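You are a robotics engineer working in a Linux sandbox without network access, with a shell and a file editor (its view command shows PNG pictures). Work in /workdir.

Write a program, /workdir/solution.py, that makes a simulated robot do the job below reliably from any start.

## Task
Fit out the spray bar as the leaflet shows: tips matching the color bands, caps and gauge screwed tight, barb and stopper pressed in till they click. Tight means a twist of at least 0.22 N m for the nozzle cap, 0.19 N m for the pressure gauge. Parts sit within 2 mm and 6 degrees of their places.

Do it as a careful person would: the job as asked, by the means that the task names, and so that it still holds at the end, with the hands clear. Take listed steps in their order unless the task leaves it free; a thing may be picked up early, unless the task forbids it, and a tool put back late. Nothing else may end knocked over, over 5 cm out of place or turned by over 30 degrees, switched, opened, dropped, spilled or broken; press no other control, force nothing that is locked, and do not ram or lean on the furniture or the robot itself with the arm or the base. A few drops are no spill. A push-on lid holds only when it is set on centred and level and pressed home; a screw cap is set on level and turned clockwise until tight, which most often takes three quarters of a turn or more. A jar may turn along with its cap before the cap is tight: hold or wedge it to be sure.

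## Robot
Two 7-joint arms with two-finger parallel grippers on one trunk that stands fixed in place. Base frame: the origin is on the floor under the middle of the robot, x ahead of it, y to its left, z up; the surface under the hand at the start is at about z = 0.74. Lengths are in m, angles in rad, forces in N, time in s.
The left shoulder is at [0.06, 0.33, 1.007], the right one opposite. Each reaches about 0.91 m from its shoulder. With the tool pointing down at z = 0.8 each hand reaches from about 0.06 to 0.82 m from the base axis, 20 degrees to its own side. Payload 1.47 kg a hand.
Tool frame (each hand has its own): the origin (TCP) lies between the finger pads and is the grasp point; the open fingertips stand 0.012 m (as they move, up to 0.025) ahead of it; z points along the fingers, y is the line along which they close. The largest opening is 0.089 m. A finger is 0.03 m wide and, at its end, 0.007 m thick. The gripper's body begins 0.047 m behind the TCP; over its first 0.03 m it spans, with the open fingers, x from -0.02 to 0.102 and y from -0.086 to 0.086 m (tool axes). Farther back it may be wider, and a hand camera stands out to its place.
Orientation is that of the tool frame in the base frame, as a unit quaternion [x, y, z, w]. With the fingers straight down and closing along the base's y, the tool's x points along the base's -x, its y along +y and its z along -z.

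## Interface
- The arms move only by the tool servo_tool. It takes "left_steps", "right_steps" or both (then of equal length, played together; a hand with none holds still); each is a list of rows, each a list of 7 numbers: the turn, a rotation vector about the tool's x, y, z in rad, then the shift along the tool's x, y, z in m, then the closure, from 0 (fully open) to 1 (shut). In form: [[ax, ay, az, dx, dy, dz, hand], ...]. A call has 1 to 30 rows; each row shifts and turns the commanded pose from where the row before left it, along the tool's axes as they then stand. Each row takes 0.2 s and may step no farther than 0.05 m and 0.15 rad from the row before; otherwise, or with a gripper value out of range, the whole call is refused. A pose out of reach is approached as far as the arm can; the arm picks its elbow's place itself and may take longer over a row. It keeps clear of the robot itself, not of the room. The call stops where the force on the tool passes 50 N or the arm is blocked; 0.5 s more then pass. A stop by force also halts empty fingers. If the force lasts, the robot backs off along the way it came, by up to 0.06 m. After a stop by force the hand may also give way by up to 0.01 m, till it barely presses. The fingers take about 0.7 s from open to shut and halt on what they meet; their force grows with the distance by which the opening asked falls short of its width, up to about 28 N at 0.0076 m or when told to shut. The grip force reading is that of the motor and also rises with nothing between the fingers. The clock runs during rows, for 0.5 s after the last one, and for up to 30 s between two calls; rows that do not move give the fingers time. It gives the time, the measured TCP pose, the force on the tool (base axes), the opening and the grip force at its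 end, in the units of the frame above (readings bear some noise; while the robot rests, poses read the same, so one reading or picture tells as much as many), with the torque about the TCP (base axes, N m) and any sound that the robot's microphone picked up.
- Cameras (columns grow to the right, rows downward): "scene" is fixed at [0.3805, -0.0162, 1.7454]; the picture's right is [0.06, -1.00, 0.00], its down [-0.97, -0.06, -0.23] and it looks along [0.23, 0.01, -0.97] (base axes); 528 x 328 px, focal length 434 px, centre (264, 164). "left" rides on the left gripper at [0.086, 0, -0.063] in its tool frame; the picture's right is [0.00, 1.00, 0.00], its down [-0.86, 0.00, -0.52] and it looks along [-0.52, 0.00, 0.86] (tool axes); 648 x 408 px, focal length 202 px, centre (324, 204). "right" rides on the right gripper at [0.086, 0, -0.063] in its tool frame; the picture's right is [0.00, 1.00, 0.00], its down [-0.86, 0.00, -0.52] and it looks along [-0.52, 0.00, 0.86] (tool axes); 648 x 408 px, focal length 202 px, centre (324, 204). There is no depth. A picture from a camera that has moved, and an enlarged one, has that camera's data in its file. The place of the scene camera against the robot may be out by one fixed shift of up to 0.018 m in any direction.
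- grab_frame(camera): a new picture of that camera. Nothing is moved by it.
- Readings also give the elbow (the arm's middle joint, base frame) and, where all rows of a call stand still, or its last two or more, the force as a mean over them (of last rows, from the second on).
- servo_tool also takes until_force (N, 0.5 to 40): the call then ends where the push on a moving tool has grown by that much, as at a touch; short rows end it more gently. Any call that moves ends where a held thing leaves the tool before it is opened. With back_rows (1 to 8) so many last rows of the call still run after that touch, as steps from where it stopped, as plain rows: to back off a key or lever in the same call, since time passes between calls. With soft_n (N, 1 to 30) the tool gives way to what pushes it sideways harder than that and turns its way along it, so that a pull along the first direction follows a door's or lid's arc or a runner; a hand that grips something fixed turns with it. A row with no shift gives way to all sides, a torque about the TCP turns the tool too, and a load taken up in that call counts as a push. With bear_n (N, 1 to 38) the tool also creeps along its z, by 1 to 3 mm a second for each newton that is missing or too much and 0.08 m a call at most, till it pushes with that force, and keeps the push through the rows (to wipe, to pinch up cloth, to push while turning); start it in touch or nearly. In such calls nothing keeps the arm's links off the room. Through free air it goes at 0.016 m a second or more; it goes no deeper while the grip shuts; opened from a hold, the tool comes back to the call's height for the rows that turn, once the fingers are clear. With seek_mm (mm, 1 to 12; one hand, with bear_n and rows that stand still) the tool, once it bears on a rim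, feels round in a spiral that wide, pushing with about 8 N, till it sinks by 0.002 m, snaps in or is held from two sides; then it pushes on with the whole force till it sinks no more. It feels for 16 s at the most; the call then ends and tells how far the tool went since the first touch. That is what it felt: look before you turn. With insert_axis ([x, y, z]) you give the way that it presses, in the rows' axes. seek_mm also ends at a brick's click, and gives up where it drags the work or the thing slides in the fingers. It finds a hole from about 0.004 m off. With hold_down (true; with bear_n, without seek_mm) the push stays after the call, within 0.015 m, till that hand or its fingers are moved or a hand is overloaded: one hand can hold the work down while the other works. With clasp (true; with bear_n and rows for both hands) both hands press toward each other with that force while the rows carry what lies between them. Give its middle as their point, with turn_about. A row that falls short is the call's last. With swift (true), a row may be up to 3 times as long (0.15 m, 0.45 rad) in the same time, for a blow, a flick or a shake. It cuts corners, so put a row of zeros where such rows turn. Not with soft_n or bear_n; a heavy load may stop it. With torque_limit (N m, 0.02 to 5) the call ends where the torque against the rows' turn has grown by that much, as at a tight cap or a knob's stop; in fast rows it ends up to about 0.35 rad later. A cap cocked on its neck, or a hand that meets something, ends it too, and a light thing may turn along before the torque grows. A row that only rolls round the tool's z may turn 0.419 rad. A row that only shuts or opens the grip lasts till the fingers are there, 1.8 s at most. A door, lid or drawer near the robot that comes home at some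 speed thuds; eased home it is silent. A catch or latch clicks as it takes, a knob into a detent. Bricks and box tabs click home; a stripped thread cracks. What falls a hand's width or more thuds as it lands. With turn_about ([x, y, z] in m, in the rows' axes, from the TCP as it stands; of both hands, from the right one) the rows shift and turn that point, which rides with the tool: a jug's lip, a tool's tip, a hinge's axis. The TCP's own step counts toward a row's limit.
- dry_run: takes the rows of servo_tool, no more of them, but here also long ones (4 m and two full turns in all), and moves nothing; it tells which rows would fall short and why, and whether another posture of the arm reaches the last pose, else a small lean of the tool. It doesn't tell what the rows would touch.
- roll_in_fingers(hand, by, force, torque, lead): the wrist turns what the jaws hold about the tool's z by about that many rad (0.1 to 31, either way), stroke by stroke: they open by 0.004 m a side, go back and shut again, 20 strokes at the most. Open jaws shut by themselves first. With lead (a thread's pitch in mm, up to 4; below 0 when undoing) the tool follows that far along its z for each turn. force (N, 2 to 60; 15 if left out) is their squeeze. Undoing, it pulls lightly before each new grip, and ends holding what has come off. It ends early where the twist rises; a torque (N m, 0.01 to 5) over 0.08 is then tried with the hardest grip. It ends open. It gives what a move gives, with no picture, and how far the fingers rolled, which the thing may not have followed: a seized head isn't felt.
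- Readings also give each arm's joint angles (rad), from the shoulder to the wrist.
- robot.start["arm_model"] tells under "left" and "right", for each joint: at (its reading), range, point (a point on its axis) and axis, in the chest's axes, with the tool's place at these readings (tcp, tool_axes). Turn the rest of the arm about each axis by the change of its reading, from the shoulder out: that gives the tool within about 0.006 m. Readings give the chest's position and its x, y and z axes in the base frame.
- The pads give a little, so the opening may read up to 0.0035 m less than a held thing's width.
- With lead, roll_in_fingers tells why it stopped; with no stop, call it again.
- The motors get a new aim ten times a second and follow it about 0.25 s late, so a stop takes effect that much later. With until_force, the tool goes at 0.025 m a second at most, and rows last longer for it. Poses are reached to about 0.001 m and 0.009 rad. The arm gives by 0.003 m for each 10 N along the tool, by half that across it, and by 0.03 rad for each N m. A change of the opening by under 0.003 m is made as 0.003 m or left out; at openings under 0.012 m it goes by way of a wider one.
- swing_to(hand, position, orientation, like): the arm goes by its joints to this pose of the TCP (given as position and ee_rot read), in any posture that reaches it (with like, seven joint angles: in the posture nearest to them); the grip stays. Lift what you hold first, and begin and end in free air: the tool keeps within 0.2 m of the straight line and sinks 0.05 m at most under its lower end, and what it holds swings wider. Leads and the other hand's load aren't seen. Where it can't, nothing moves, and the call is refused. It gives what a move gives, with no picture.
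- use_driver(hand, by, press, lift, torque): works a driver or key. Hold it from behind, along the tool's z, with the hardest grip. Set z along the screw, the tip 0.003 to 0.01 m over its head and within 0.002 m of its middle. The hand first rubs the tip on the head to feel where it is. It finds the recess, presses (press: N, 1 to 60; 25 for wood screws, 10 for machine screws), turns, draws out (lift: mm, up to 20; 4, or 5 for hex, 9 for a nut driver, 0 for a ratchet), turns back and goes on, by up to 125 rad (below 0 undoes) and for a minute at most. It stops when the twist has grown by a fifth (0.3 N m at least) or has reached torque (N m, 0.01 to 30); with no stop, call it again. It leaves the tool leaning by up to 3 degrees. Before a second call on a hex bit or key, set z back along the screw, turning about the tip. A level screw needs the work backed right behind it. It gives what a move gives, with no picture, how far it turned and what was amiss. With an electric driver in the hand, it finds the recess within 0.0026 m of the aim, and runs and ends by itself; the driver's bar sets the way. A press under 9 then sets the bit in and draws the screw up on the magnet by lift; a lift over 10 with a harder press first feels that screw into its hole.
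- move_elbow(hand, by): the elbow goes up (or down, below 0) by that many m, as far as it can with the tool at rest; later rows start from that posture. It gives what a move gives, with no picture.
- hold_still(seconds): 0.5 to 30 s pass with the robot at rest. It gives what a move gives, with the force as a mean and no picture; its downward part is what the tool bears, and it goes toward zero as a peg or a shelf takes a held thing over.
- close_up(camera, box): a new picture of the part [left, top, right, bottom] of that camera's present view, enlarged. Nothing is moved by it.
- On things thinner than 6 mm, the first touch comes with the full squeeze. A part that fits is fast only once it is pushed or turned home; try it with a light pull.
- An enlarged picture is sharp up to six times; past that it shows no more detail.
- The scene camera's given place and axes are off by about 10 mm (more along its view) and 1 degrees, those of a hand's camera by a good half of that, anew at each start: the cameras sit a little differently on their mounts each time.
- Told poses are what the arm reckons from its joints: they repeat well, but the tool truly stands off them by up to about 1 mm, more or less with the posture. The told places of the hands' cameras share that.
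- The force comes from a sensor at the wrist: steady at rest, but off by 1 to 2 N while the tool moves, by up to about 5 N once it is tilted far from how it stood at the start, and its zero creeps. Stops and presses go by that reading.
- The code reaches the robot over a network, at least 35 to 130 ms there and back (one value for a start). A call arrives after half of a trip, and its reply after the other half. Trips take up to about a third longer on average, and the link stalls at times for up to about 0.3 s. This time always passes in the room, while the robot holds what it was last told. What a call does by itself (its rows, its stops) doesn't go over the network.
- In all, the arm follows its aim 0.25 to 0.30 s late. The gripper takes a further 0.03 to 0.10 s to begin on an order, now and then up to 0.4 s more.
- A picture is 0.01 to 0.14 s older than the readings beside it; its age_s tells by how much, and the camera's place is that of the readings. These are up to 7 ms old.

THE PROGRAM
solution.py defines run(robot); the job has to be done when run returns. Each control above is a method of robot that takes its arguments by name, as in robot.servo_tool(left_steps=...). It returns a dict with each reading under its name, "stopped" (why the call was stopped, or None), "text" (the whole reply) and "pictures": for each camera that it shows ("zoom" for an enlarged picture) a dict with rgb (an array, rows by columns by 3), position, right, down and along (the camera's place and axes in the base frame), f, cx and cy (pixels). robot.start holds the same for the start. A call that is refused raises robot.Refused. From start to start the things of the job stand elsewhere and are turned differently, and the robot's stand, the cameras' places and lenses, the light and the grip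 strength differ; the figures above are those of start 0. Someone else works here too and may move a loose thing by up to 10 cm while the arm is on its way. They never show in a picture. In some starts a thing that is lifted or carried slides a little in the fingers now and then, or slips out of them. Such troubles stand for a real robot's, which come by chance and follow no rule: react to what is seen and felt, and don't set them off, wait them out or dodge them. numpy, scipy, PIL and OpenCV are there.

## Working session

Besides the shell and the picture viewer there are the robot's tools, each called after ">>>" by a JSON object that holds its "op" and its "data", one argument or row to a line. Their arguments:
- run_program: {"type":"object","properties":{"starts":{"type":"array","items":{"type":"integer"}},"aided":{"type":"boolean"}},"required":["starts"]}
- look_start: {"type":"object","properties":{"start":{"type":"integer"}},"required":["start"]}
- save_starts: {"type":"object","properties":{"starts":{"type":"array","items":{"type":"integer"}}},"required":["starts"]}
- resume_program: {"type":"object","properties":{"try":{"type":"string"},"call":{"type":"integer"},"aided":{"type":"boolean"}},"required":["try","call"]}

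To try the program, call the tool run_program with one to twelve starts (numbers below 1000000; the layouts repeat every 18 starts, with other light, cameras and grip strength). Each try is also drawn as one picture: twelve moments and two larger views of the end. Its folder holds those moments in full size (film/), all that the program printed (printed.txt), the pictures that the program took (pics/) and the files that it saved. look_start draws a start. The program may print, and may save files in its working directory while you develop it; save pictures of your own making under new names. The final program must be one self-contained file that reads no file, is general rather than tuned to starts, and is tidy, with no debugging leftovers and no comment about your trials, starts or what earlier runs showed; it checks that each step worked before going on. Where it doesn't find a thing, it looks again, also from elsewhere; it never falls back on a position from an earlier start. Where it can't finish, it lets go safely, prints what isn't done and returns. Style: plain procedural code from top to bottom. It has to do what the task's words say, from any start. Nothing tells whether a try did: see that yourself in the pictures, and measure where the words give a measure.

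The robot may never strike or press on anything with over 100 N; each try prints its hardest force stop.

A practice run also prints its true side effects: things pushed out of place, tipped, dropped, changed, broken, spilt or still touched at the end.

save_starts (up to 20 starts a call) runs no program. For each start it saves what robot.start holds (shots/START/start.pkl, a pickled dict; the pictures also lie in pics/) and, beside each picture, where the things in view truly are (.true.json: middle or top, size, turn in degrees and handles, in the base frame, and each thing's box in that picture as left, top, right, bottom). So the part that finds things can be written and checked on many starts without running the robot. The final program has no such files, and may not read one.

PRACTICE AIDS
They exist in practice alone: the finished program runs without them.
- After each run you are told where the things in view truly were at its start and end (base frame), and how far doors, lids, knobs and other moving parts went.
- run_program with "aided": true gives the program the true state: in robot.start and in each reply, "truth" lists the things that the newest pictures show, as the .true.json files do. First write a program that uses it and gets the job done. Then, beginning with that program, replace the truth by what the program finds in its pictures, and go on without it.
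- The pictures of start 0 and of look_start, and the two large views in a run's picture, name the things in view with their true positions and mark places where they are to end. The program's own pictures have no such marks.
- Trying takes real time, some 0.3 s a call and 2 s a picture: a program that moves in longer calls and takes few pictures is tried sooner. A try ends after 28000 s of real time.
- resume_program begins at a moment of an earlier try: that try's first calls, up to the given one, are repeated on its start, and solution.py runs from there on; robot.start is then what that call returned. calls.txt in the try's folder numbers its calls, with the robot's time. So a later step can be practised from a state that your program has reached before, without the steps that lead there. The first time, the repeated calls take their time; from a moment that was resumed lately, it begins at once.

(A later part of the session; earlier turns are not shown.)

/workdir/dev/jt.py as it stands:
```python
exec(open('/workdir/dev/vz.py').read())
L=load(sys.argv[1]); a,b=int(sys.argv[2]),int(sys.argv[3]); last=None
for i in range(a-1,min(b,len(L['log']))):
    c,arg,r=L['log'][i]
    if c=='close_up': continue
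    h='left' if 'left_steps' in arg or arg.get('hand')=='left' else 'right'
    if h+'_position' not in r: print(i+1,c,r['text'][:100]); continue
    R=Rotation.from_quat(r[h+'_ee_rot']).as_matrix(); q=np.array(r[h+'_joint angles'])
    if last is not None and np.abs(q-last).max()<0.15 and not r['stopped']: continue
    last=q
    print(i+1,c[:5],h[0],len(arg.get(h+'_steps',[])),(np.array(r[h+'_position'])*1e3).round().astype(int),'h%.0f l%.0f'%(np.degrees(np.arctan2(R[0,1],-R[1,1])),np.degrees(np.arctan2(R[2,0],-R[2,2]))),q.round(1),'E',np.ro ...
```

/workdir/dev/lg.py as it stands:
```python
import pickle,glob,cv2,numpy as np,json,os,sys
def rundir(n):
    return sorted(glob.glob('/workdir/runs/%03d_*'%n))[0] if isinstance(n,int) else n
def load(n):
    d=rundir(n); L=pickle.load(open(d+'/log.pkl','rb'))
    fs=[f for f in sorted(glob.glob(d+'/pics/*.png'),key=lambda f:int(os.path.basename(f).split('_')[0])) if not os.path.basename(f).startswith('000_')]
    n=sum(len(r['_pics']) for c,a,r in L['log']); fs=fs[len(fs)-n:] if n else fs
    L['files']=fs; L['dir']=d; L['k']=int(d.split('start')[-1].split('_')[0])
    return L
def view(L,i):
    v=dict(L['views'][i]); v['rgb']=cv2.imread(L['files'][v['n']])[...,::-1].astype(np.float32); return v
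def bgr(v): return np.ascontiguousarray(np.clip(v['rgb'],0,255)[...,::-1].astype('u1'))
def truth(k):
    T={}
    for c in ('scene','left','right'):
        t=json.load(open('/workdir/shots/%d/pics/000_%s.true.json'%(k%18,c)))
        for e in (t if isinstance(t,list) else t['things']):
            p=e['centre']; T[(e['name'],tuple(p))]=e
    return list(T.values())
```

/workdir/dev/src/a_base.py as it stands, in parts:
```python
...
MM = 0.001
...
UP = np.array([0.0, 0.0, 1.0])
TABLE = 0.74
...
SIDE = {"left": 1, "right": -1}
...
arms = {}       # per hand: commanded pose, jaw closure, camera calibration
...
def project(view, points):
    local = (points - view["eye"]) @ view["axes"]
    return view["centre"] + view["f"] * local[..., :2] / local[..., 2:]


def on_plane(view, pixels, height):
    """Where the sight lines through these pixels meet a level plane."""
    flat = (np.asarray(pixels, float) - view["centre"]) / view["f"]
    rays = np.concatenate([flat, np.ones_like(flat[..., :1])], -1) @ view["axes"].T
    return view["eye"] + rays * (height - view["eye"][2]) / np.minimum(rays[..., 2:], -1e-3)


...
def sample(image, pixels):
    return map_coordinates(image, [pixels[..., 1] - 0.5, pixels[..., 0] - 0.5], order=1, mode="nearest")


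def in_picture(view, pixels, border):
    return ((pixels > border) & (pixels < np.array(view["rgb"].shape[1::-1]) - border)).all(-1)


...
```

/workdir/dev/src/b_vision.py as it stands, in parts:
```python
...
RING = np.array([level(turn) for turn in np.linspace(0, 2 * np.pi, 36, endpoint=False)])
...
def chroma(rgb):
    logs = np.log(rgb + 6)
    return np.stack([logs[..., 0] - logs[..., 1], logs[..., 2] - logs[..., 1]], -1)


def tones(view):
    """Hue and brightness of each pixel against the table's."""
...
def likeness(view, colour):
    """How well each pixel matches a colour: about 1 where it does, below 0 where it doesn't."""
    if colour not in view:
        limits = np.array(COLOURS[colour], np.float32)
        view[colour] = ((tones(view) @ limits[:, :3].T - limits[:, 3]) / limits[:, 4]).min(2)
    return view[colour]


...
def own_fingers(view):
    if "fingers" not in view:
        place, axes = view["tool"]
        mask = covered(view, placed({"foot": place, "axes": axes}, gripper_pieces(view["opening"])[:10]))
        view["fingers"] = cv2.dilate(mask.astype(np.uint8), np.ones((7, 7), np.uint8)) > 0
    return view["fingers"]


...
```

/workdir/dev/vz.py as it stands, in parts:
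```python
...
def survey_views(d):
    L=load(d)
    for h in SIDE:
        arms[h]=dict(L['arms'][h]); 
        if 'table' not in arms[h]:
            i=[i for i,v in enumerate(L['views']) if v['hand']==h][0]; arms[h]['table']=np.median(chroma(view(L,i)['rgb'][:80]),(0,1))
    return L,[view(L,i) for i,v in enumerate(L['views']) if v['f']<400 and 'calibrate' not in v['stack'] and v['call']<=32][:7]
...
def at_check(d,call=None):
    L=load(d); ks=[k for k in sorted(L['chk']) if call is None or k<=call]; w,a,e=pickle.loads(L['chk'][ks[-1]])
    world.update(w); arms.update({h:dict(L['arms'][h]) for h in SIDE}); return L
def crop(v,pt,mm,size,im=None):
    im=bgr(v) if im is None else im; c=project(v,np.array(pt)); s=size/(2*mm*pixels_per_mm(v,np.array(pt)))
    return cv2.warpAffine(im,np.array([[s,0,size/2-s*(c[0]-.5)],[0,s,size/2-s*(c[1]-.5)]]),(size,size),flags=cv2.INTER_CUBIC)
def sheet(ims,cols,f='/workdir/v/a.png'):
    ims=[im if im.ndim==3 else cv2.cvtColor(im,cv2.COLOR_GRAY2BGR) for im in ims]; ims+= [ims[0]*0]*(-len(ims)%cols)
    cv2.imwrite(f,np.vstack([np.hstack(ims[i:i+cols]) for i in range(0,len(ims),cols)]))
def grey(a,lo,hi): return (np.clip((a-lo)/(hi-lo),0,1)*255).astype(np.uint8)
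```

```bash
cd /workdir; cat dev/vz.py; cat dev/pics.py; grep -n "" runs/030_start52/notes.txt | tail -40 | cut -c1-170
```

```text
import sys; sys.path.insert(0,'/workdir/dev')
from lg import *; from mont import mont
import time
for _f in ('a_base','b_vision'): exec(open('/workdir/dev/src/%s.py'%_f).read())
def draw(v,things,im=None,col=(0,255,255),txt=True):
    im=bgr(v) if im is None else im
    for t in things:
        P,n=outline_of(v,t)
        for p in project(v,P): cv2.circle(im,(int(p[0]*16-8),int(p[1]*16-8)),8,col,-1,cv2.LINE_AA,4)
        if txt and len(P):
            p=project(v,P).max(0); cv2.putText(im,'%s %.2f'%(t['kind'][:5],t.get('match',0)),(int(p[0])-20,int(p[1])+8),0,0.38,(255,255,255),1,cv2.LINE_AA)
    return im
def survey_views(d):
    L=load(d)
    for h in SIDE:
        arms[h]=dict(L['arms'][h]); 
        if 'table' not in arms[h]:
            i=[i for i,v in enumerate(L['views']) if v['hand']==h][0]; arms[h]['table']=np.median(chroma(view(L,i)['rgb'][:80]),(0,1))
    return L,[view(L,i) for i,v in enumerate(L['views']) if v['f']<400 and 'calibrate' not in v['stack'] and v['call']<=32][:7]
exec(open('/workdir/dev/src/c_plan.py').read())
def setup(d):
    L,vs=survey_views(d); world['racks']=[]; world['at work']='left'
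    world['leaflet']=find_leaflet(vs[:6]); world['racks']=find_racks(vs[:6]); world['bar'],world['ports']=find_ports(vs,*find_stands(vs[:6]))
    world['parts']=find_parts(vs)
    return L,vs
def short(p):
    if not p: return 'NONE'
    g=p['grip']
    return '%s c%.1f lean %d/%d/%d head %d/%d ahead %.0f low %.1f w %.0f cov %.2f str %d'%(p['hand'][0],p['cost'],*np.degrees([p['pick'][2],g['lean'],p['put'][2],p['pick'][1],p['put'][1]]).round(),g['ahead']*1e3,g['lowest']*1e3,g['width']*1e3,g['cover'],round(np.degrees(p['stroke'][0]-p['stroke'][1])))
def at_check(d,call=None):
    L=load(d); ks=[k for k in sorted(L['chk']) if call is None or k<=call]; w,a,e=pickle.loads(L['chk'][ks[-1]])
    world.update(w); arms.update({h:dict(L['arms'][h]) for h in SIDE}); return L
def crop(v,pt,mm,size,im=None):
    im=bgr(v) if im is None else im; c=project(v,np.array(pt)); s=size/(2*mm*pixels_per_mm(v,np.array(pt)))
    return cv2.warpAffine(im,np.array([[s,0,size/2-s*(c[0]-.5)],[0,s,size/2-s*(c[1]-.5)]]),(size,size),flags=cv2.INTER_CUBIC)
def sheet(ims,cols,f='/workdir/v/a.png'):
    ims=[im if im.ndim==3 else cv2.cvtColor(im,cv2.COLOR_GRAY2BGR) for im in ims]; ims+= [ims[0]*0]*(-len(ims)%cols)
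    cv2.imwrite(f,np.vstack([np.hstack(ims[i:i+cols]) for i in range(0,len(ims),cols)]))
def grey(a,lo,hi): return (np.clip((a-lo)/(hi-lo),0,1)*255).astype(np.uint8)
exec(open('/workdir/dev/vz.py').read())
L=load(sys.argv[1] if '/' in sys.argv[1] else int(sys.argv[1])); cols,sc=int(sys.argv[2]),float(sys.argv[3]); ims=[]
for i,v in enumerate(L['views']):
    if any((str(v['call'])==s) or (s in v['stack'][:2]) or ('-' in s and int(s.split('-')[0])<=v['call']<=int(s.split('-')[1])) for s in sys.argv[4:]):
        im=bgr(view(L,i)); cv2.putText(im,'%d %s'%(v['call'],v['stack'][1]),(4,22),0,0.7,(0,255,255),2); ims.append(im)
mont(ims,'/workdir/v/a.png',cols,sc)
122: 683 512 held red tip [0.5, 0.0] 0.84 slid [0.3, 0.1, -0.5] -0.12 0.88 12.7
123: 683 513 port nozzle [-0.3, 0.1] 0.94
124: 690 517 feed [0.0, 0.0] True 3.3 2.6 [-0.2, -0.3] [0.3, -0.4, 0.2]
125: 696 524 sits red tip [0.4, -0.1, 1.1] 0.72
126: 703 531 close []
127: 703 531 PLAN cap [606.8, -112.0] 0  right 1.14 [20.0, 30.0, 20.0, 30.0] 1.5 0.0 0.76
128: 708 536 hover cap [0.3, -0.2, 0.0] 0.0
129: 708 536 TROUBLE the cap is not where it was seen [0.6, -0.1, 0.8]
130: 717 543 sits cap [0.9, -1.5, -0.3] 0.13
131: 760 573 TROUBLE none cap None
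132: 820 610 close [('cap', 0.42)]
133: 820 610 PLAN cap [632.4, -40.1] 0  right 1.15 [30.0, 30.0, 20.0, 30.0] 1.5 0.0 0.76
134: 824 615 hover cap [0.4, 0.0, 0.0] 0.0
135: 824 615 TROUBLE the cap is not where it was seen [0.6, -0.1, 0.8]
136: 832 622 sits cap [2.1, -1.1, -0.1] 0.17
137: 887 659 close [('cap', 0.75)]
138: 887 659 PLAN cap [632.0, -39.2] 0  left 1.14 [-30.0, 30.0, -30.0, 30.0] 1.5 0.0 0.76
139: 891 664 hover cap [0.8, -0.5, 0.0] 0.89
140: 896 666 down False [-0.1, -0.7, -0.1] [0.2, -0.9, 0.0]
141: 898 668 shut 33.2 28.1 [0.1, -0.8, 0.0]
142: 903 674 held cap [0.7, -0.1] 0.7 slid [-0.6, 0.0, -1.5] 3.41 0.79 33.2
143: 903 675 port green tip [0.1, 0.5] 0.79
144: 912 680 feed [0.0, 0.0] True 8.0 -6.19 [0.3, -0.1] [1.1, -1.4, 0.6]
145: 916 683 turn 50.22 -2.4 10.41 [1.4, -1.9, 3.5] 0.02 False 
146: 931 690 turn 160.15 -0.3 8.3 [5.2, -1.3, 1.4] 0.03 False 
147: 944 697 turn 270.09 -4.1 12.11 [0.5, -1.7, 3.1] 0.0 False 
148: 956 704 pull [35.8]
149: 957 705 turn 365.23 -2.6 10.6 [2.0, -2.2, 0.2] 0.23 True 
150: 965 710 pull [49.3]
151: 966 711 turn 371.74 -1.6 9.6 [0.1, -0.9, 0.4] 0.26 True 
152: 971 716 pull [63.2]
153: 973 717 turn 379.96 -2.0 10.0 [3.8, -3.9, -0.2] 0.35 True 
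154: 976 719 PLAN cap [606.7, -110.9] 0  right 1.74 [40.0, 30.0, 20.0, 30.0] 1.5 0.0 0.76
155: 994 728 hover cap [0.1, -0.9, 0.0] 0.0
156: 994 728 TROUBLE the cap is not where it was seen [0.6, -0.1, 0.8]
157:1003 735 sits cap [1.2, 0.3, 0.0] 0.11
158:1044 765 TROUBLE none cap None
159:1097 796 TROUBLE none cap None
160:1144 826 TROUBLE none cap None
161:1197 856 TROUBLE none cap None
```

```bash
cd /workdir; python3 dev/pics.py runs/030_start52 2 1 531 536 659 664
```

```text
(no output)
```

View /workdir/v/a.png

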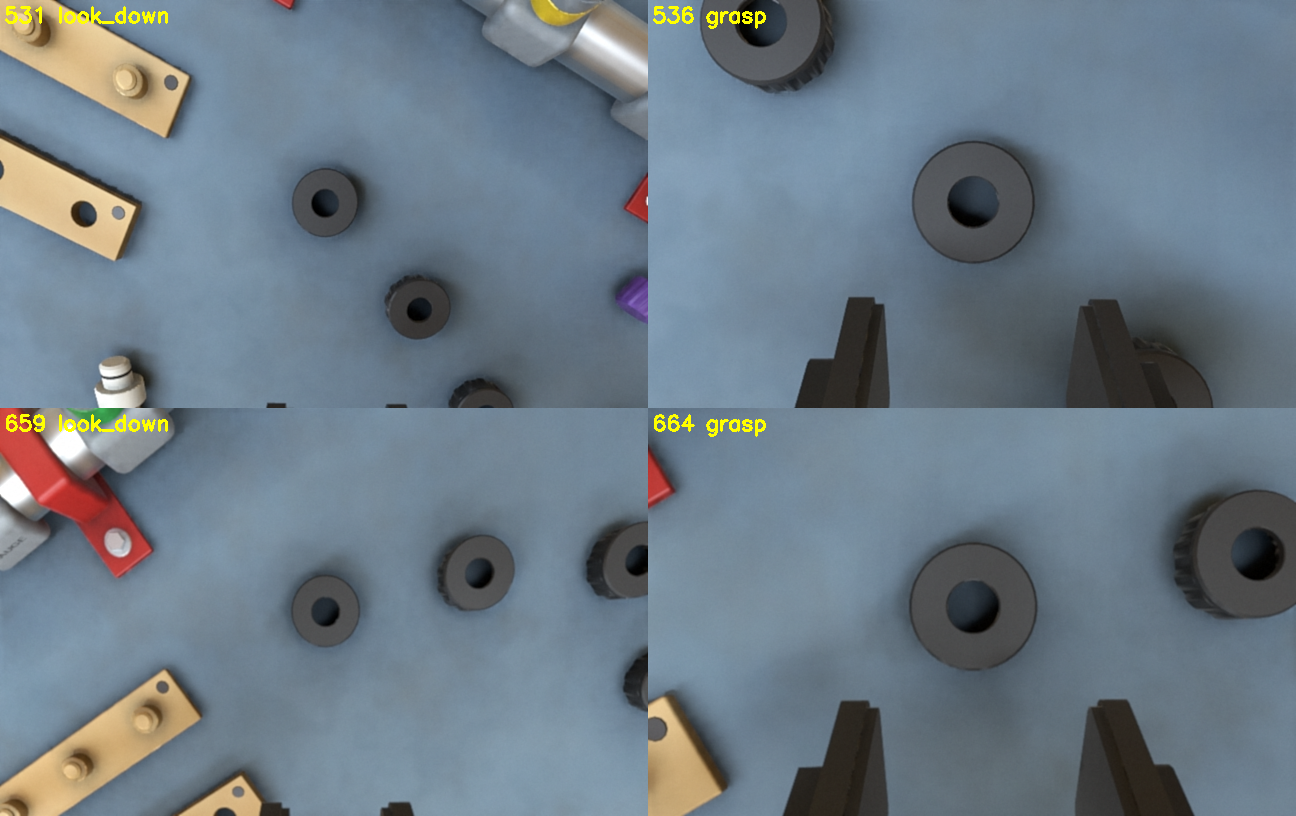

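```bash
cd /workdir; cat dev/lg.py; ls runs | tr '\n' ' ' | cut -c1-3000; ls dev | tr '\n' ' '; cat dev/t14.py
```

```text
import pickle,glob,cv2,numpy as np,json,os,sys
def rundir(n):
    return sorted(glob.glob('/workdir/runs/%03d_*'%n))[0] if isinstance(n,int) else n
def load(n):
    d=rundir(n); L=pickle.load(open(d+'/log.pkl','rb'))
    fs=[f for f in sorted(glob.glob(d+'/pics/*.png'),key=lambda f:int(os.path.basename(f).split('_')[0])) if not os.path.basename(f).startswith('000_')]
    n=sum(len(r['_pics']) for c,a,r in L['log']); fs=fs[len(fs)-n:] if n else fs
    L['files']=fs; L['dir']=d; L['k']=int(d.split('start')[-1].split('_')[0])
    return L
def view(L,i):
    v=dict(L['views'][i]); v['rgb']=cv2.imread(L['files'][v['n']])[...,::-1].astype(np.float32); return v
def bgr(v): return np.ascontiguousarray(np.clip(v['rgb'],0,255)[...,::-1].astype('u1'))
def truth(k):
    T={}
    for c in ('scene','left','right'):
        t=json.load(open('/workdir/shots/%d/pics/000_%s.true.json'%(k%18,c)))
        for e in (t if isinstance(t,list) else t['things']):
            p=e['centre']; T[(e['name'],tuple(p))]=e
    return list(T.values())
002_start0 003_start0 004_start0 005_start9 006_start9 007_start9 008_start9 009_start8 010_start1 010_start11 010_start12 010_start2 010_start3 010_start8 011_start0 012_start0 013_start0 014_start0 015_start0 016_start0 017_start22 017_start23 017_start24 017_start25 017_start27 017_start28 017_start29 017_start31 017_start32 017_start33 017_start34 017_start35 018_start2 018_start3 019_start1 019_start2 019_start3 019_start5 019_start7 019_start8 020_start7 021_start7 022_start0 022_start1 022_start11 022_start12 022_start2 022_start28 022_start3 022_start31 022_start5 022_start7 022_start8 022_start9 023_start36 023_start37 023_start38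 023_start39 023_start40 023_start41 023_start42 023_start44 023_start46 023_start48 023_start49 023_start51 024_start51 025_start51 026_start42 027_start42 028_start41 029_start48 030_start52 030_start53 030_start54 030_start55 030_start56 030_start57 030_start58 030_start59 030_start60 030_start61 030_start62 030_start63 
calls.py e1.py e2.py e3.py e4.py e5.py e6.py e7.py e8.py f1.py f2.py f3.py f4.py fing9.pkl g1.py jt.py layouts.pkl lg.py mk.sh mkstate.py mont.py off.py pics.py rect.py src src_018 src_025 st11.py state.py sub.py sum.py t1.py t10.py t11.py t12.py t13.py t14.py t15.py t16.py t17.py t18.py t19.py t2.py t20.py t21.py t22.py t23.py t24.py t25.py t26.py t27.py t28.py t29.py t3.py t30.py t31.py t32.py t33.py t34.py t35.py t36.py t37.py t38.py t4.py t5.py t6.py t7.py t8.py t9.py tr.sh vz.py x1.py x10.py x2.py x3.py x4.py x5.py x6.py x7.py x8.py x9.py xl.py xlib.py xn.py xr.py xs.py exec(open('/workdir/dev/vz.py').read())
import glob
NAME={'tip strainer':'strainer','tip gasket':'gasket','nozzle cap':'cap'}
def tk(n): return NAME.get(n,n.replace(' spray',''))
for d in sorted(glob.glob('/workdir/runs/017_*'))+sorted(glob.glob('/workdir/runs/010_*'))+['/workdir/runs/011_start0']:
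    t=time.time(); L,vs=setup(d); T=[(tk(e['name']),np.array(e['centre'])) for e in truth(L['k'])]
    out=[]
    for p in world['parts']:
        m=middle(p); near=min(T,key=lambda e:across(e[1],m)); dd=across(near[1],m)
        tilt=round(np.degrees(np.arccos(np.clip(p['axes'][2,2],-1,1))))
        if dd>0.008 or near[0]!=p['kind'] or p['kind'] in('barb','stopper','gauge'):
            out.append('%s(%.0f,%.0f t%d m%.2f%s)'%(p['kind'],m[0]*1e3,m[1]*1e3,tilt,p['agreed'],' IS '+near[0] if dd<0.012 and near[0]!=p['kind'] else ''))
    low=min(p['agreed'] for p in world['parts'] if any(k==p['kind'] and across(middle(p),c)<0.008 for k,c in T))
    miss=['%s(%.0f,%.0f)'%(k,c[0]*1e3,c[1]*1e3) for k,c in T if k in LOOSE and not any(p['kind']==k and across(middle(p),c)<0.008 for p in world['parts'])]
    print(L['k'],L['k']%18,'bar',(world['bar']['foot'][:2]*1e3).round(),round(np.degrees(np.arctan2(world['bar']['axes'][1,0],world['bar']['axes'][0,0]))),' '.join(out),'MISS',miss,'low %.2f'%low,len(vs),'%.0fs'%(time.time()-t),flush=True)
```

```bash
cd /workdir; cat > dev/t40.py <<'E'
exec(open('/workdir/dev/vz.py').read())
import glob
NAME={'tip strainer':'strainer','tip gasket':'gasket','nozzle cap':'cap'}
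def tk(n): return NAME.get(n,n.replace(' spray',''))
seen=set(); OUT=[]
for d in sorted(glob.glob('/workdir/runs/0*'))[::-1]:
    k=int(d.split('start')[-1])
    if k in seen or int(os.path.basename(d)[:3])<10: continue
    try: L,vs=survey_views(d)
    except Exception as e: continue
    if len(vs)<6: continue
    seen.add(k); T=[(tk(e['name']),np.array(e['centre'])) for e in truth(k)]
    for v in vs:
        t=tones(v); raw=chroma(cv2.GaussianBlur(v['rgb'],(0,0),0.6)); tab=np.median((raw-t[...,:2]).reshape(-1,2),0)
        for kind,c in T:
            if kind=='cap': pts=c+UP*8.5*MM+RING*12*MM
            elif kind=='gasket': pts=c+UP*2*MM+RING*7*MM
            elif kind=='strainer': pts=c+UP*13*MM+RING*7*MM
            elif kind.endswith('tip'): pts=c+RING*3*MM
            else: continue
            px=project(v,pts)
            if in_picture(v,px,10).all() and not sample(own_fingers(v),px).any():
                OUT.append((k,v['hand'],kind,tab,np.array([np.median(sample(t[...,i],px)) for i in range(3)])))
pickle.dump(OUT,open('/workdir/dev/tones.pkl','wb'))
for k in sorted(seen):
    s='%2d'%k
    for h in SIDE:
        r=[o for o in OUT if o[0]==k and o[1]==h]; c=[o[4] for o in r if o[2]=='cap']
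        s+='  %s table %s cap %s'%(h[0],np.round(np.median([o[3] for o in r],0),2) if r else '-',np.round(np.median(c,0),2) if c else '-')
    print(s)
E
python3 dev/t40.py
```

```text
 0  l table [-0.07  0.08] cap [ 0.15 -0.09 -0.61]  r table [-0.08  0.11] cap [ 0.12 -0.07 -0.48]
 1  l table [-0.13  0.1 ] cap [ 0.12 -0.08 -0.33]  r table [-0.12  0.07] cap [ 0.15 -0.11 -0.48]
 2  l table [-0.18  0.13] cap -  r table [-0.1   0.09] cap [ 0.16 -0.12 -0.57]
 3  l table [-0.09  0.06] cap [ 0.15 -0.1  -0.53]  r table [-0.1   0.06] cap [ 0.13 -0.08 -0.42]
 5  l table [-0.14  0.14] cap [ 0.15 -0.1  -0.59]  r table [-0.15  0.1 ] cap [ 0.14 -0.09 -0.51]
 7  l table [-0.15  0.08] cap [ 0.13 -0.09 -0.47]  r table [-0.17  0.12] cap [ 0.11 -0.07 -0.3 ]
 8  l table [-0.12  0.06] cap [ 0.15 -0.1  -0.56]  r table [-0.11  0.05] cap [ 0.11 -0.07 -0.24]
 9  l table [-0.14  0.1 ] cap [ 0.15 -0.11 -0.61]  r table [-0.13  0.08] cap [ 0.14 -0.09 -0.41]
11  l table [-0.2   0.15] cap -  r table [-0.17  0.12] cap [ 0.15 -0.1  -0.55]
12  l table [-0.11  0.1 ] cap [ 0.14 -0.09 -0.41]  r table [-0.12  0.09] cap [ 0.14 -0.09 -0.43]
22  l table [-0.11  0.06] cap [ 0.15 -0.1  -0.6 ]  r table [-0.14  0.08] cap [ 0.13 -0.08 -0.38]
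23  l table [-0.12  0.07] cap [ 0.15 -0.09 -0.59]  r table [-0.14  0.08] cap [ 0.14 -0.08 -0.47]
24  l table [-0.12  0.05] cap [ 0.15 -0.08 -0.55]  r table [-0.08  0.02] cap [ 0.11 -0.07 -0.39]
25  l table [-0.04  0.05] cap [ 0.14 -0.08 -0.6 ]  r table [-0.1   0.08] cap [ 0.11 -0.06 -0.32]
27  l table [-0.12  0.08] cap [ 0.16 -0.1  -0.6 ]  r table [-0.13  0.09] cap [ 0.14 -0.09 -0.43]
28  l table [-0.08  0.02] cap -  r table [-0.09  0.02] cap [ 0.15 -0.09 -0.51]
29  l table [-0.16  0.12] cap -  r table [-0.15  0.18] cap [ 0.15 -0.1  -0.52]
31  l table [-0.16  0.07] cap [ 0.15 -0.1  -0.62]  r table [-0.13  0.08] cap [ 0.16 -0.1  -0.54]
32  l table [-0.14  0.06] cap [ 0.15 -0.09 -0.66]  r table [-0.12  0.05] cap [ 0.11 -0.05 -0.37]
33  l table [-0.14  0.09] cap [ 0.12 -0.08 -0.28]  r table [-0.14  0.07] cap [ 0.15 -0.1  -0.56]
34  l table [-0.11  0.07] cap -  r table [-0.14  0.05] cap [ 0.13 -0.09 -0.48]
35  l table [-0.16  0.09] cap [ 0.14 -0.08 -0.51]  r table [-0.15  0.1 ] cap [ 0.13 -0.08 -0.44]
36  l table [-0.16  0.11] cap [ 0.14 -0.1  -0.59]  r table [-0.14  0.08] cap [ 0.14 -0.1  -0.57]
37  l table [-0.17  0.13] cap [ 0.12 -0.07 -0.31]  r table [-0.13  0.14] cap [ 0.12 -0.08 -0.39]
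38  l table [-0.2   0.16] cap -  r table [-0.23  0.17] cap [ 0.17 -0.12 -0.57]
39  l table [-0.12  0.13] cap [ 0.15 -0.1  -0.51]  r table [-0.12  0.08] cap [ 0.16 -0.1  -0.48]
40  l table [-0.16  0.1 ] cap [ 0.15 -0.1  -0.6 ]  r table [-0.17  0.09] cap [ 0.13 -0.09 -0.42]
41  l table [-0.15  0.08] cap [ 0.15 -0.1  -0.6 ]  r table [-0.18  0.1 ] cap [ 0.13 -0.09 -0.51]
42  l table [-0.15  0.06] cap [ 0.14 -0.09 -0.56]  r table [-0.17  0.1 ] cap [ 0.13 -0.08 -0.44]
44  l table [-0.1   0.06] cap [ 0.14 -0.1  -0.56]  r table [-0.1   0.06] cap [ 0.11 -0.08 -0.39]
46  l table [-0.14  0.1 ] cap -  r table [-0.18  0.13] cap [ 0.15 -0.1  -0.51]
48  l table [-0.17  0.12] cap [ 0.14 -0.08 -0.44]  r table [-0.15  0.14] cap [ 0.14 -0.09 -0.42]
49  l table [-0.18  0.12] cap -  r table [-0.14  0.11] cap [ 0.15 -0.1  -0.51]
51  l table [-0.12  0.1 ] cap [ 0.12 -0.06 -0.29]  r table [-0.12  0.1 ] cap [ 0.14 -0.09 -0.48]
```

```bash
cd /workdir; python3 - <<'E'
import re
s=open('dev/vz.py').read()
s=s.replace(" and v['call']<=32][:7]","][:7]")
open('dev/vz.py','w').write(s)
E
cat > /tmp/a.py <<'E'
exec(open('/workdir/dev/vz.py').read())
L=at_check('runs/030_start52',531)
print({h:arms[h]['table'] for h in SIDE})
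for i,v in enumerate(L['views']):
    if v['call'] in (531,536,659,664) or i<14:
        v=view(L,i); t=tones(v); raw=chroma(cv2.GaussianBlur(v['rgb'],(0,0),0.6)); tab=np.median((raw-t[...,:2]).reshape(-1,2),0)
        print(v['call'],v['hand'],v['stack'][:2],'used table',tab.round(2),'median',np.median(raw,(0,1)).round(2),'cap',t[160,324].round(2),t[180,324].round(2))
E
python3 /tmp/a.py
```

```text
{'left': array([-0.13858604,  0.09045744], dtype=float32), 'right': array([ 0.        , -0.03974009], dtype=float32)}
8 left ['calibrate', 'put_to_work'] used table [-0.14  0.09] median [-0.13  0.08] cap [ 0.01 -0.01 -0.01] [ 0.01 -0.02 -0.01]
10 left ['calibrate', 'put_to_work'] used table [-0.14  0.1 ] median [-0.12  0.08] cap [ 0.14 -0.15 -1.06] [ 0.14 -0.13 -1.07]
11 left ['calibrate', 'put_to_work'] used table [-0.14  0.09] median [-0.14  0.09] cap [ 0.01 -0.   -0.01] [ 0.   -0.02 -0.01]
15 left ['view_of', 'look_down'] used table [-0.16  0.1 ] median [-0.15  0.1 ] cap [-0.    0.    0.02] [ 0.01 -0.01  0.01]
19 left ['view_of', 'look_down'] used table [-0.15  0.1 ] median [-0.15  0.1 ] cap [ 0.03 -0.01 -0.04] [ 0.02 -0.   -0.01]
26 right ['calibrate', 'put_to_work'] used table [-0.01 -0.01] median [-0.13  0.1 ] cap [-0.14  0.12  0.33] [-0.13  0.12  0.4 ]
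28 right ['calibrate', 'put_to_work'] used table [ 0.07 -0.1 ] median [-0.15  0.11] cap [-0.01 -0.03 -0.  ] [ 0.01  0.01 -0.03]
29 right ['calibrate', 'put_to_work'] used table [-0.01  0.  ] median [-0.14  0.11] cap [-0.13  0.12  0.9 ] [-0.12  0.11  0.88]
33 right ['view_of', 'look_down'] used table [ 0.   -0.03] median [-0.15  0.12] cap [-0.15  0.14 -0.14] [-0.14  0.14 -0.15]
37 right ['view_of', 'look_down'] used table [-0.01 -0.02] median [-0.14  0.11] cap [-0.06  0.05 -0.59] [ 0.01  0.01 -0.12]
41 right ['view_of', 'look_down'] used table [-0.01 -0.02] median [-0.16  0.12] cap [-0.12  0.11 -0.68] [-0.03  0.06 -0.34]
45 right ['view_of', 'look_down'] used table [-0.   -0.03] median [-0.16  0.12] cap [-0.16  0.16 -0.28] [-0.16  0.15 -0.62]
48 right ['view_of', 'look_down'] used table [-0.04  0.04] median [-0.16  0.12] cap [-0.07  0.05 -0.56] [-0.14  0.12 -0.15]
55 left ['view_of', 'look_down'] used table [-0.16  0.1 ] median [-0.15  0.1 ] cap [-0.    0.01  0.  ] [ 0.4  -0.77 -0.1 ]
531 right ['view_of', 'look_down'] used table [-0.02  0.03] median [-0.16  0.12] cap [-0.16  0.13  0.01] [ 0.01  0.02 -0.31]
536 right ['view_of', 'grasp'] used table [-0.03  0.04] median [-0.17  0.13] cap [-0.01 -0.    0.01] [-0.14  0.11 -0.33]
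659 left ['view_of', 'look_down'] used table [-0.15  0.11] median [-0.15  0.1 ] cap [ 0.02 -0.02 -0.36] [ 0.14 -0.11 -0.43]
664 left ['view_of', 'grasp'] used table [-0.15  0.11] median [-0.15  0.1 ] cap [ 0.14 -0.1  -0.39] [-0.02  0.03 -0.67]
```

```bash
cd /workdir; tail -32 runs/030_start54/notes.txt | cut -c1-200; ls runs/030_start54; cat dev/calls.py
```

```text
1355 889 shut 25.5 28.2 [-0.2, 0.1, 0.4]
1364 895 set [0.0, 0.7, -0.2] [0.2, -0.5, 0.3]
1372 903 close [('barb', 0.74)]
1372 903 PLAN barb [449.8, -69.7] 97  right 3.91 [34.3, -37.0, 20.0, 60.0] 29.43 -22.0 1.0
1377 908 hover barb [-0.3, 0.8, 0.0] 0.86
1383 910 down False [0.3, -0.5, 0.2] [0.0, 0.3, -0.4]
1385 912 shut 17.7 27.2 [0.9, 0.1, -0.3]
1393 918 held barb [1.0, 0.0] 0.87 slid [1.1, -0.1, 0.4] -0.24 0.83 17.7
1393 919 port inlet [-0.6, 0.4] 0.93
1399 922 feed [0.0, 0.0] True 2.84 27.01 [0.2, -0.5] [-0.3, -2.0, 1.2]
1401 923 bear 10.0 {} 2.1 [0.5, 0.3, 0.4] [-2.8, -4.7, 10.1] 17.2  
1403 924 bear 2.0 {'soft_n': 3.0} 1.8 [-0.5, -0.2, -4.1] [-0.6, -1.8, 1.1] 17.2  
1403 924 sought 6.94 22.91 [-0.5, -0.5]
1422 935 sits barb [0.4, -0.3, 1.6] 0.97
1433 944 bear 25.0 {'soft_n': 3.0} 3.1 [-0.3, -0.2, -1.2] [-2.4, 2.1, 24.5] 0.0 snap 
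1435 945 bear 2.0 {'soft_n': 3.0} 2.2 [-1.8, 0.4, -1.1] [1.9, -0.3, 2.1] 0.0  
1435 945 tamp 2.92 1.72 [-1.7, 0.3] [20.0, 30.0] snap
1451 952 TROUBLE the right arm stopped on its way: stopped in row 10 (right hand): the arm was blocked (forearm on something outside); the commanded pose is now the measured one [0.3, -0.2, 0.9]
1463 960 sits stopper [2.1, 0.5, 0.3] 0.0
1471 963 TROUBLE the right arm stopped on its way: stopped in row 11 (right hand): the arm was blocked (forearm on something outside); the commanded pose is now the measured one [0.2, -0.3, 0.9]
1483 971 sits stopper [2.3, 0.7, 0.2] 0.0
1492 974 TROUBLE the right arm stopped on its way: stopped in row 12 (right hand): the arm was blocked; the commanded pose is now the measured one [0.2, -0.3, 0.9]
1504 982 sits stopper [2.3, 0.9, 0.2] 0.0
1512 985 TROUBLE the right arm stopped on its way: stopped in row 12 (right hand): the arm was blocked (forearm on something outside); the commanded pose is now the measured one [0.2, -0.3, 0.9]
1524 993 sits stopper [2.3, 0.8, 0.2] 0.0
1532 996 TROUBLE the right arm stopped on its way: stopped in row 12 (right hand): the arm was blocked; the commanded pose is now the measured one [0.2, -0.3, 0.9]
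1544 1004 sits stopper [2.2, 0.9, 0.2] 0.0
1553 1007 TROUBLE the right arm stopped on its way: stopped in row 12 (right hand): the arm was blocked; the commanded pose is now the measured one [0.2, -0.3, 0.9]
1564 1015 sits stopper [2.1, 0.8, 0.2] 0.0
1572 1018 TROUBLE the right arm stopped on its way: stopped in row 12 (right hand): the arm was blocked; the commanded pose is now the measured one [0.2, -0.3, 0.9]
1584 1026 sits stopper [2.4, 0.5, 0.3] 0.0
1591 1029 TROUBLE the right arm stopped on its way: stopped in row 12 (right hand): the arm was blocked; the commanded pose is now the measured one [0.2, -0.3, 0.9]
calls.txt
film
film.png
log.pkl
notes.txt
pics
printed.txt
solution.py
exec(open('/workdir/dev/vz.py').read())
L=load(sys.argv[1] if '/' in sys.argv[1] else int(sys.argv[1])); a,b=int(sys.argv[2]),int(sys.argv[3])
import re
for i in range(a-1,min(b,len(L['log']))):
    c,arg,r=L['log'][i]
    if c=='close_up': print(i+1,'pic',r.get('_n'),arg['camera']); continue
    h='left' if 'left_steps' in arg or arg.get('hand')=='left' else 'right' if 'right_steps' in arg or arg.get('hand')=='right' else (sys.argv[4] if len(sys.argv)>4 else 'left')
    if h+'_position' not in r: print(i+1,c,r.get('text','')[:300]); continue
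    rows=np.array(arg.get(h+'_steps',[[0]*7])); R=Rotation.from_quat(r[h+'_ee_rot']).as_matrix()
    extra=[l for l in r['text'].split('\n') if not re.match(r'(left_|right_|clock|chest)',l)]
    print(i+1,'%.1f'%r['clock'],h[0],len(rows),(R@rows[:,3:6].sum(0)*1e3).round(1),{k:v for k,v in arg.items() if 'steps' not in k},(np.array(r[h+'_position'])*1e3).round(1),'h%.1f l%.1f'%(np.degrees(np.arctan2(R[0,1],-R[1,1])),np.degrees(np.arctan2(R[2,0],-R[2,2]))),'F',r[h+'_wrist_force'],'Tz',r[h+'_wrist_torque'][2],'w%.1f'%(r[h+'_gripper_width']*1e3),r[h+'_grasp_force'],' '.join(extra)[:230])
```

```bash
cd /workdir; tail -32 runs/030_start58/notes.txt | cut -c1-200; echo; tail -40 runs/030_start63/notes.txt | cut -c1-200
```

```text
 392 302 hover gasket [0.3, -0.9, 0.0] 0.91
 396 304 down False [-0.4, 0.2, 0.4] [-0.3, -0.4, 0.7]
 398 306 shut 18.8 16.4 [-0.2, 0.1, 0.6]
 405 312 held gasket [0.0, 0.0] 0.79 slid [0.4, 0.0, 2.4] 6.64 0.89 18.8
 405 313 port nozzle [1.2, -0.9] 0.86
 413 319 feed [0.0, 0.0] True -1.3 1.07 [0.6, -0.1] [-0.6, 0.0, 0.8]
 419 326 sits gasket [-0.2, 0.0, 3.2] 0.76
 429 334 bear 25.0 {'soft_n': 3.0} 3.0 [0.0, 0.8, -3.8] [-4.5, -0.9, 24.8] 0.0  
 431 335 bear 2.0 {'soft_n': 3.0} 2.2 [-0.1, 0.7, -3.9] [2.6, 1.2, 2.9] 0.0  
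 431 335 tamp 5.12 1.32 [0.0, 0.7] [20.0, 30.0] 
 444 345 bear 38.0 {'soft_n': 3.0} 3.5 [0.0, -0.9, -2.8] [-3.7, -0.7, 3.8] 0.0  stopped in row 12 (right hand): the arm was blocked (hand on something outside); the comma
 446 346 bear 2.0 {'soft_n': 3.0} 2.7 [-0.3, -0.6, -1.9] [-1.9, 1.7, 2.3] 0.0  
 446 346 tamp 2.62 -0.18 [-0.3, -0.6] [20.0, 30.0] 
 448 347 PLAN gasket [639.8, 120.1] 0  right 1.34 [40.0, 35.0, 20.0, 35.0] -0.5 -2.0 0.73
 455 352 hover gasket [0.9, -0.5, 0.0] 0.92
 460 355 down False [-0.4, -0.2, -0.4] [0.0, 0.0, 0.2]
 463 358 shut 18.8 16.1 [0.0, 0.4, 0.7]
 470 364 held gasket [-0.1, -0.2] 0.76 slid [0.3, -0.1, 2.0] 6.83 0.88 18.8
 470 365 port nozzle [-0.2, 0.3] 0.78
 476 369 feed [0.0, 0.0] True -2.01 1.17 [0.5, 0.1] [0.0, 0.0, 0.8]
 482 376 sits gasket [0.7, -0.1, 7.8] 0.88
 492 384 bear 25.0 {'soft_n': 3.0} 3.0 [0.1, 0.7, -5.5] [-3.7, -0.4, 24.4] 0.0  
 494 385 bear 2.0 {'soft_n': 3.0} 2.3 [0.0, 0.9, -5.3] [2.1, 0.1, 3.2] 0.0  
 494 385 tamp 6.32 0.82 [0.0, 1.0] [20.0, 30.0] 
 500 392 close [('gasket', 0.72)]
 500 392 TROUBLE none gasket [0.7, 0.0, 0.7]
 575 432 close [('gasket', 0.72)]
 575 432 TROUBLE none gasket [0.7, 0.0, 0.7]
 644 471 close [('gasket', 0.73)]
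 644 471 TROUBLE none gasket [0.7, 0.0, 0.7]
 726 512 close [('gasket', 0.72)]
 726 512 TROUBLE none gasket [0.7, 0.0, 0.7]

 835 620 held cap [0.5, 0.0] 0.8 slid [0.4, 0.0, -0.4] -1.06 0.81 33.5
 835 621 port blue tip [0.9, 0.6] 0.83
 843 625 feed [0.0, 0.0] True 7.8 -6.68 [-0.1, -0.2] [0.1, 0.1, 0.1]
 847 628 turn 50.25 -2.9 10.7 [0.1, -1.2, 2.8] 0.0 False 
 858 635 turn 140.33 -3.4 11.2 [0.2, -1.3, 2.8] 0.08 False 
 869 642 turn 230.26 -3.6 11.4 [1.4, -0.1, 2.8] 0.01 False 
 881 649 turn 320.39 -1.3 9.1 [-2.3, -0.9, -0.2] 0.0 False 
 890 654 pull [61.1]
 891 655 turn 358.31 -1.3 9.1 [0.4, -0.1, 0.0] 0.45 True 
 908 667 close [('cap', 0.65)]
 908 667 PLAN cap [753.3, -298.7] 0  right 1.3 [-20.0, 30.0, 10.0, 30.0] 1.5 0.0 0.76
 914 672 hover cap [0.8, 0.5, 0.0] 0.87
 920 675 down False [0.2, -0.6, 0.0] [0.6, -0.7, -0.3]
 922 677 shut 33.5 28.0 [0.8, -0.8, 1.4]
 928 683 held cap [1.0, 0.0] 0.73 slid [0.1, 0.0, -0.5] 3.53 0.74 33.5
 928 684 port red tip [0.1, 0.5] 0.71
 935 687 feed [0.0, 0.0] True 8.11 -6.18 [-0.6, -0.4] [1.8, -0.8, -0.9]
 939 690 turn 60.04 -2.5 10.61 [2.3, -1.1, 2.9] 0.03 False 
 953 697 turn 180.03 -2.5 10.61 [-0.9, -3.0, 2.4] 0.0 False 
 966 704 turn 300.07 -1.2 9.3 [-2.1, -1.8, 0.1] 0.02 False 
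 977 710 pull [52.0]
 978 711 turn 358.03 -2.7 10.8 [1.2, -2.2, 0.1] 0.53 True 
 998 723 close []
 998 723 PLAN gauge [366.0, -231.5] 180 relay left 4.63 [-140.0, -30.0, -35.0, 60.0] 28.5 0.0 0.9
1009 728 hover gauge [0.8, -0.1, 0.0] 0.79
1015 730 down False [0.3, -0.2, 0.3] [0.1, -0.1, 0.0]
1017 732 shut 49.6 27.5 [0.3, 0.6, 2.4]
1031 739 set [1.3, -0.7, 1.0] [0.3, -0.3, 0.0]
1045 748 close [('strainer', 0.52)]
1062 758 close [('barb', 0.73)]
1062 758 TROUBLE none gauge None
1119 796 close [('strainer', 0.52)]
1135 806 close [('barb', 0.72)]
1135 806 TROUBLE none gauge None
1187 843 close [('strainer', 0.51)]
1203 853 close [('barb', 0.74)]
1203 853 TROUBLE none gauge None
1261 891 close [('strainer', 0.54)]
1278 901 close [('barb', 0.73)]
1278 901 TROUBLE none gauge None
```

```bash
cd /workdir; python3 dev/pics.py runs/030_start63 2 1 723 728 745-748;  python3 dev/calls.py runs/030_start54 946 963 right | cut -c1-260; python3 dev/jt.py runs/030_start54 946 963
```

```text
946 1436.4 l 3 [ 0.1 -0.  15. ] {} [697.2 237.5 885.3] h19.9 l29.7 F [-0.1, 0.2, -1.4] Tz -0.02 w0.0 22.9 left joints allow a turn about the tool's z of: [4.363, -3.142]
947 1438.9 l 7 [-103.4   14.5  113.1] {} [593.3 252.6 998.1] h19.8 l30.0 F [0.2, 0.0, -1.7] Tz 0.01 w0.0 22.7 left joints allow a turn about the tool's z of: [3.84, -2.094]
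948 1440.7 l 1 [0. 0. 0.] {'hand': 'left', 'position': [0.43978443163331615, 0.38, 1.0], 'like': [-0.13090080949847752, 0.1, 0.0, 1.8, 0.0, 1.0, 0.21816504090038838], 'orientation': [0.981060262190407, 0.17298739392508947, 0.0858316511774313, -0.01513443590133
949 1442.7 l 7 [-20.  120.4   0.3] {} [ 420.5  500.7 1000.7] h20.1 l9.9 F [-0.1, -0.1, -1.4] Tz 0.01 w0.0 22.4 left joints allow a turn about the tool's z of: [3.84, -3.142]
950 1445.6 r 7 [ 19.4 119.7   0.6] {} [ 438.8 -381.1 1000.1] h-20.0 l9.7 F [0.3, -1.3, -0.2] Tz 0.04 w23.1 0.0 right joints allow a turn about the tool's z of: [3.665, -4.189]
951 1447.5 r 1 [0. 0. 0.] {'hand': 'right', 'position': [0.438611395124567, -0.1481940279258435, 1.0], 'like': [0.44767560039177806, 0.1, 0.0, 1.8, 0.0, 1.0, -0.1437952020527496], 'orientation': [0.9408938892274934, 0.2866618625330379, 0.1725671780803686, -0.0
952 1451.1 r 10 [-188.9  -90.6  -87.8] {} [ 269.5 -231.9  914.8] h33.5 l20.0 F [-0.2, -1.4, 0.9] Tz 0.06 w23.1 0.1 right joints allow a turn about the tool's z of: [3.665, -3.665] the right forearm leant on something, up to 66 N hardest press of base, trunk or
953 1452.2 r 1 [0. 0. 0.] {} [ 269.5 -232.2  914.6] h33.5 l19.9 F [-0.1, -1.4, 0.6] Tz 0.06 w29.1 0.0 right joints allow a turn about the tool's z of: [3.665, -3.665] the right forearm leant on something, up to 29 N hardest press of base, trunk or arm so far: 
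954 1453.8 r 5 [ 0.1 -0.  30. ] {} [ 269.9 -232.3  945.3] h33.5 l19.9 F [0.1, -1.2, 0.5] Tz 0.06 w29.1 0.0 right joints allow a turn about the tool's z of: [3.84, -3.84] the right forearm leant on something, up to 5 N hardest press of base, trunk or arm so far
955 1456.4 r 9 [170.8  80.6  54. ] {} [ 440.8 -151.6  999.7] h33.5 l19.8 F [-0.4, -1.3, 0.2] Tz 0.05 w22.4 0.0 right joints allow a turn about the tool's z of: [4.014, -3.665] hardest press of base, trunk or arm so far: 51 N stops so far: 1
956 1458.2 r 1 [0. 0. 0.] {'hand': 'right', 'position': [0.5913259394367871, -0.2336011095415742, 1.0], 'like': [0.17947848901682706, 0.1, 0.0, 1.8, 0.0, 1.0, np.float64(-0.34412028658147165)], 'orientation': [0.9330127018922193, 0.2499999999999999, 0.24999999
957 1460.1 r 6 [ 70.7  13.2 -89.6] {} [ 661.9 -220.7  910. ] h29.9 l30.2 F [-0.4, -1.5, 0.7] Tz 0.08 w22.4 0.1 right joints allow a turn about the tool's z of: [4.014, -3.316] hardest press of base, trunk or arm so far: 51 N stops so far: 1
958 dry_run every row is in reach
959 1462.8 r 10 [  0.2   0.2 -48. ] {'until_force': 6.0} [ 661.9 -220.9  861.5] h29.9 l30.2 F [0.5, -1.8, 0.9] Tz 0.15 w22.4 0.2 right joints allow a turn about the tool's z of: [4.189, -3.316] hardest press of base, trunk or arm so far: 51 N stops so far: 1
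960 pic 109 right
961 1466.1 r 8 [-71.  -13.4 137.9] {} [ 591.7 -232.7  999.7] h29.9 l30.2 F [-0.1, -1.7, 0.7] Tz 0.1 w22.4 0.1 right joints allow a turn about the tool's z of: [3.665, -2.269] hardest press of base, trunk or arm so far: 51 N stops so far: 1
962 1467.7 r 1 [0. 0. 0.] {'hand': 'right', 'position': [0.44036467678007146, -0.1518912897750597, 1.0], 'like': [0.4379329148428787, 0.1, 0.0, 1.8, 0.0, 1.0, -5.551115123125783e-17], 'orientation': [0.9688466087379991, 0.2156017436730899, 0.11895940543616343,
963 1470.6 r 11 [-233.3 -109.3  -69.7] {} [ 229.7 -250.9  934.1] h25.0 l13.6 F [0.4, -1.3, 0.4] Tz 0.06 w22.4 0.0 right joints allow a turn about the tool's z of: [2.793, -2.618] the right forearm leant on something, up to 33 N hardest press of base, trunk or 
946 servo l 3 [697 238 885] h20 l30 [-0.1  0.4  0.3  1.9 -0.8  0.5  1.1] E [0.23 0.33 1.25]  
947 servo l 7 [593 253 998] h20 l30 [-0.2 -0.1  0.4  2.2 -0.4  0.6  0.9] E [0.09 0.32 1.3 ]  
948 swing l 0 [440 380 999] h20 l10 [ 0.4 -0.5 -0.4  2.4 -0.3  1.   0.5] E [-0.02  0.39  1.29]  
949 servo l 7 [ 420  501 1001] h20 l10 [ 0.3 -0.5 -0.6  2.4 -0.3  1.   0.2] E [-0.03  0.39  1.28]  
950 servo r 7 [ 439 -381 1000] h-20 l10 [ 0.3 -0.5 -0.4  2.4 -0.3  1.   0.4] E [-0.02 -0.38  1.29]  
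951 swing r 0 [ 438 -149 1000] h34 l21 [-0.2 -0.5  0.6  2.5  0.5  0.8 -0.5] E [-0.04 -0.28  1.28]  
952 servo r 10 [ 270 -232  915] h33 l20 [ 0.6 -1.4 -0.2  3.1 -0.2  1.  -0. ] E [-0.17 -0.49  1.12] stopped in row 10 (right hand): the arm was blocked (forearm on someth 
955 servo r 9 [ 441 -152 1000] h34 l20 [ 0.7 -0.4 -0.3  2.5 -0.1  0.8 -0.1] E [ 0.01 -0.4   1.29]  
956 swing r 0 [ 592 -234 1000] h30 l30 [-0.1 -0.1  0.2  2.2  0.4  0.5 -0.7] E [ 0.09 -0.32  1.3 ]  
957 servo r 6 [ 662 -221  910] h30 l30 [-0.1  0.3  0.2  2.1  0.4  0.3 -0.7] E [ 0.19 -0.33  1.27]  
958 dry_run every row is in reach
961 servo r 8 [ 592 -233 1000] h30 l30 [-0.2 -0.1  0.3  2.2  0.4  0.5 -0.7] E [ 0.09 -0.32  1.3 ]  
962 swing r 0 [ 440 -152 1000] h25 l14 [ 0.4 -0.4  0.   2.4  0.   0.9 -0. ] E [ 0.01 -0.35  1.3 ]  
963 servo r 11 [ 230 -251  934] h25 l14 [ 0.4 -1.5  0.   3.1  0.   1.3 -0. ] E [-0.2  -0.45  1.08] stopped in row 11 (right hand): the arm was blocked (forearm on someth 
```

View /workdir/v/a.png

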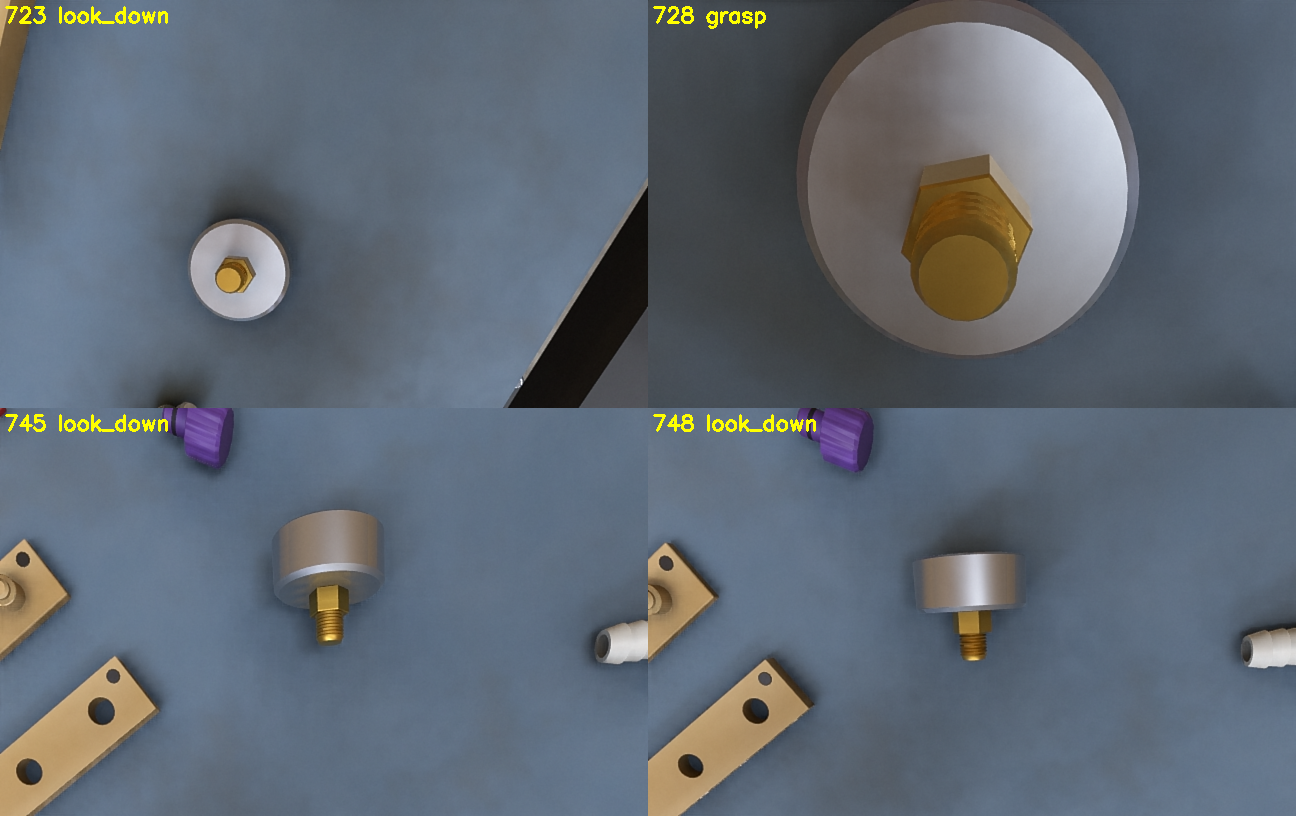

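```bash
cd /workdir; cat > /tmp/a.py <<'E'
exec(open('/workdir/dev/vz.py').read())
L=at_check('runs/030_start63',745)
w,a,e=pickle.loads(L['chk'][max(L['chk'])])
ims=[]
vs=[view(L,i) for i,v in enumerate(L['views']) if 745<=v['call']<=800]
g=on_plane(vs[1],np.array([322,175.]),TABLE+0.025); print(g)
rows=[[],[],[],[]]
for v in vs:
    if not in_picture(v,project(v,g),30): continue
    t=tones(v)
    rows[0].append(crop(v,g,45,160)); rows[1].append(crop(v,g,45,160,grey(t[...,0]-t[...,1],-0.1,0.5))); rows[2].append(crop(v,g,45,160,grey(t[...,2],-0.8,0.8))); rows[3].append(crop(v,g,45,160,grey(likeness(v,'metal')>0,0,1)))
n=min(8,len(rows[0])); sheet(sum([r[:n] for r in rows],[]),n)
E
python3 /tmp/a.py
```

```text
[ 0.50061816 -0.00704539  0.765     ]
```

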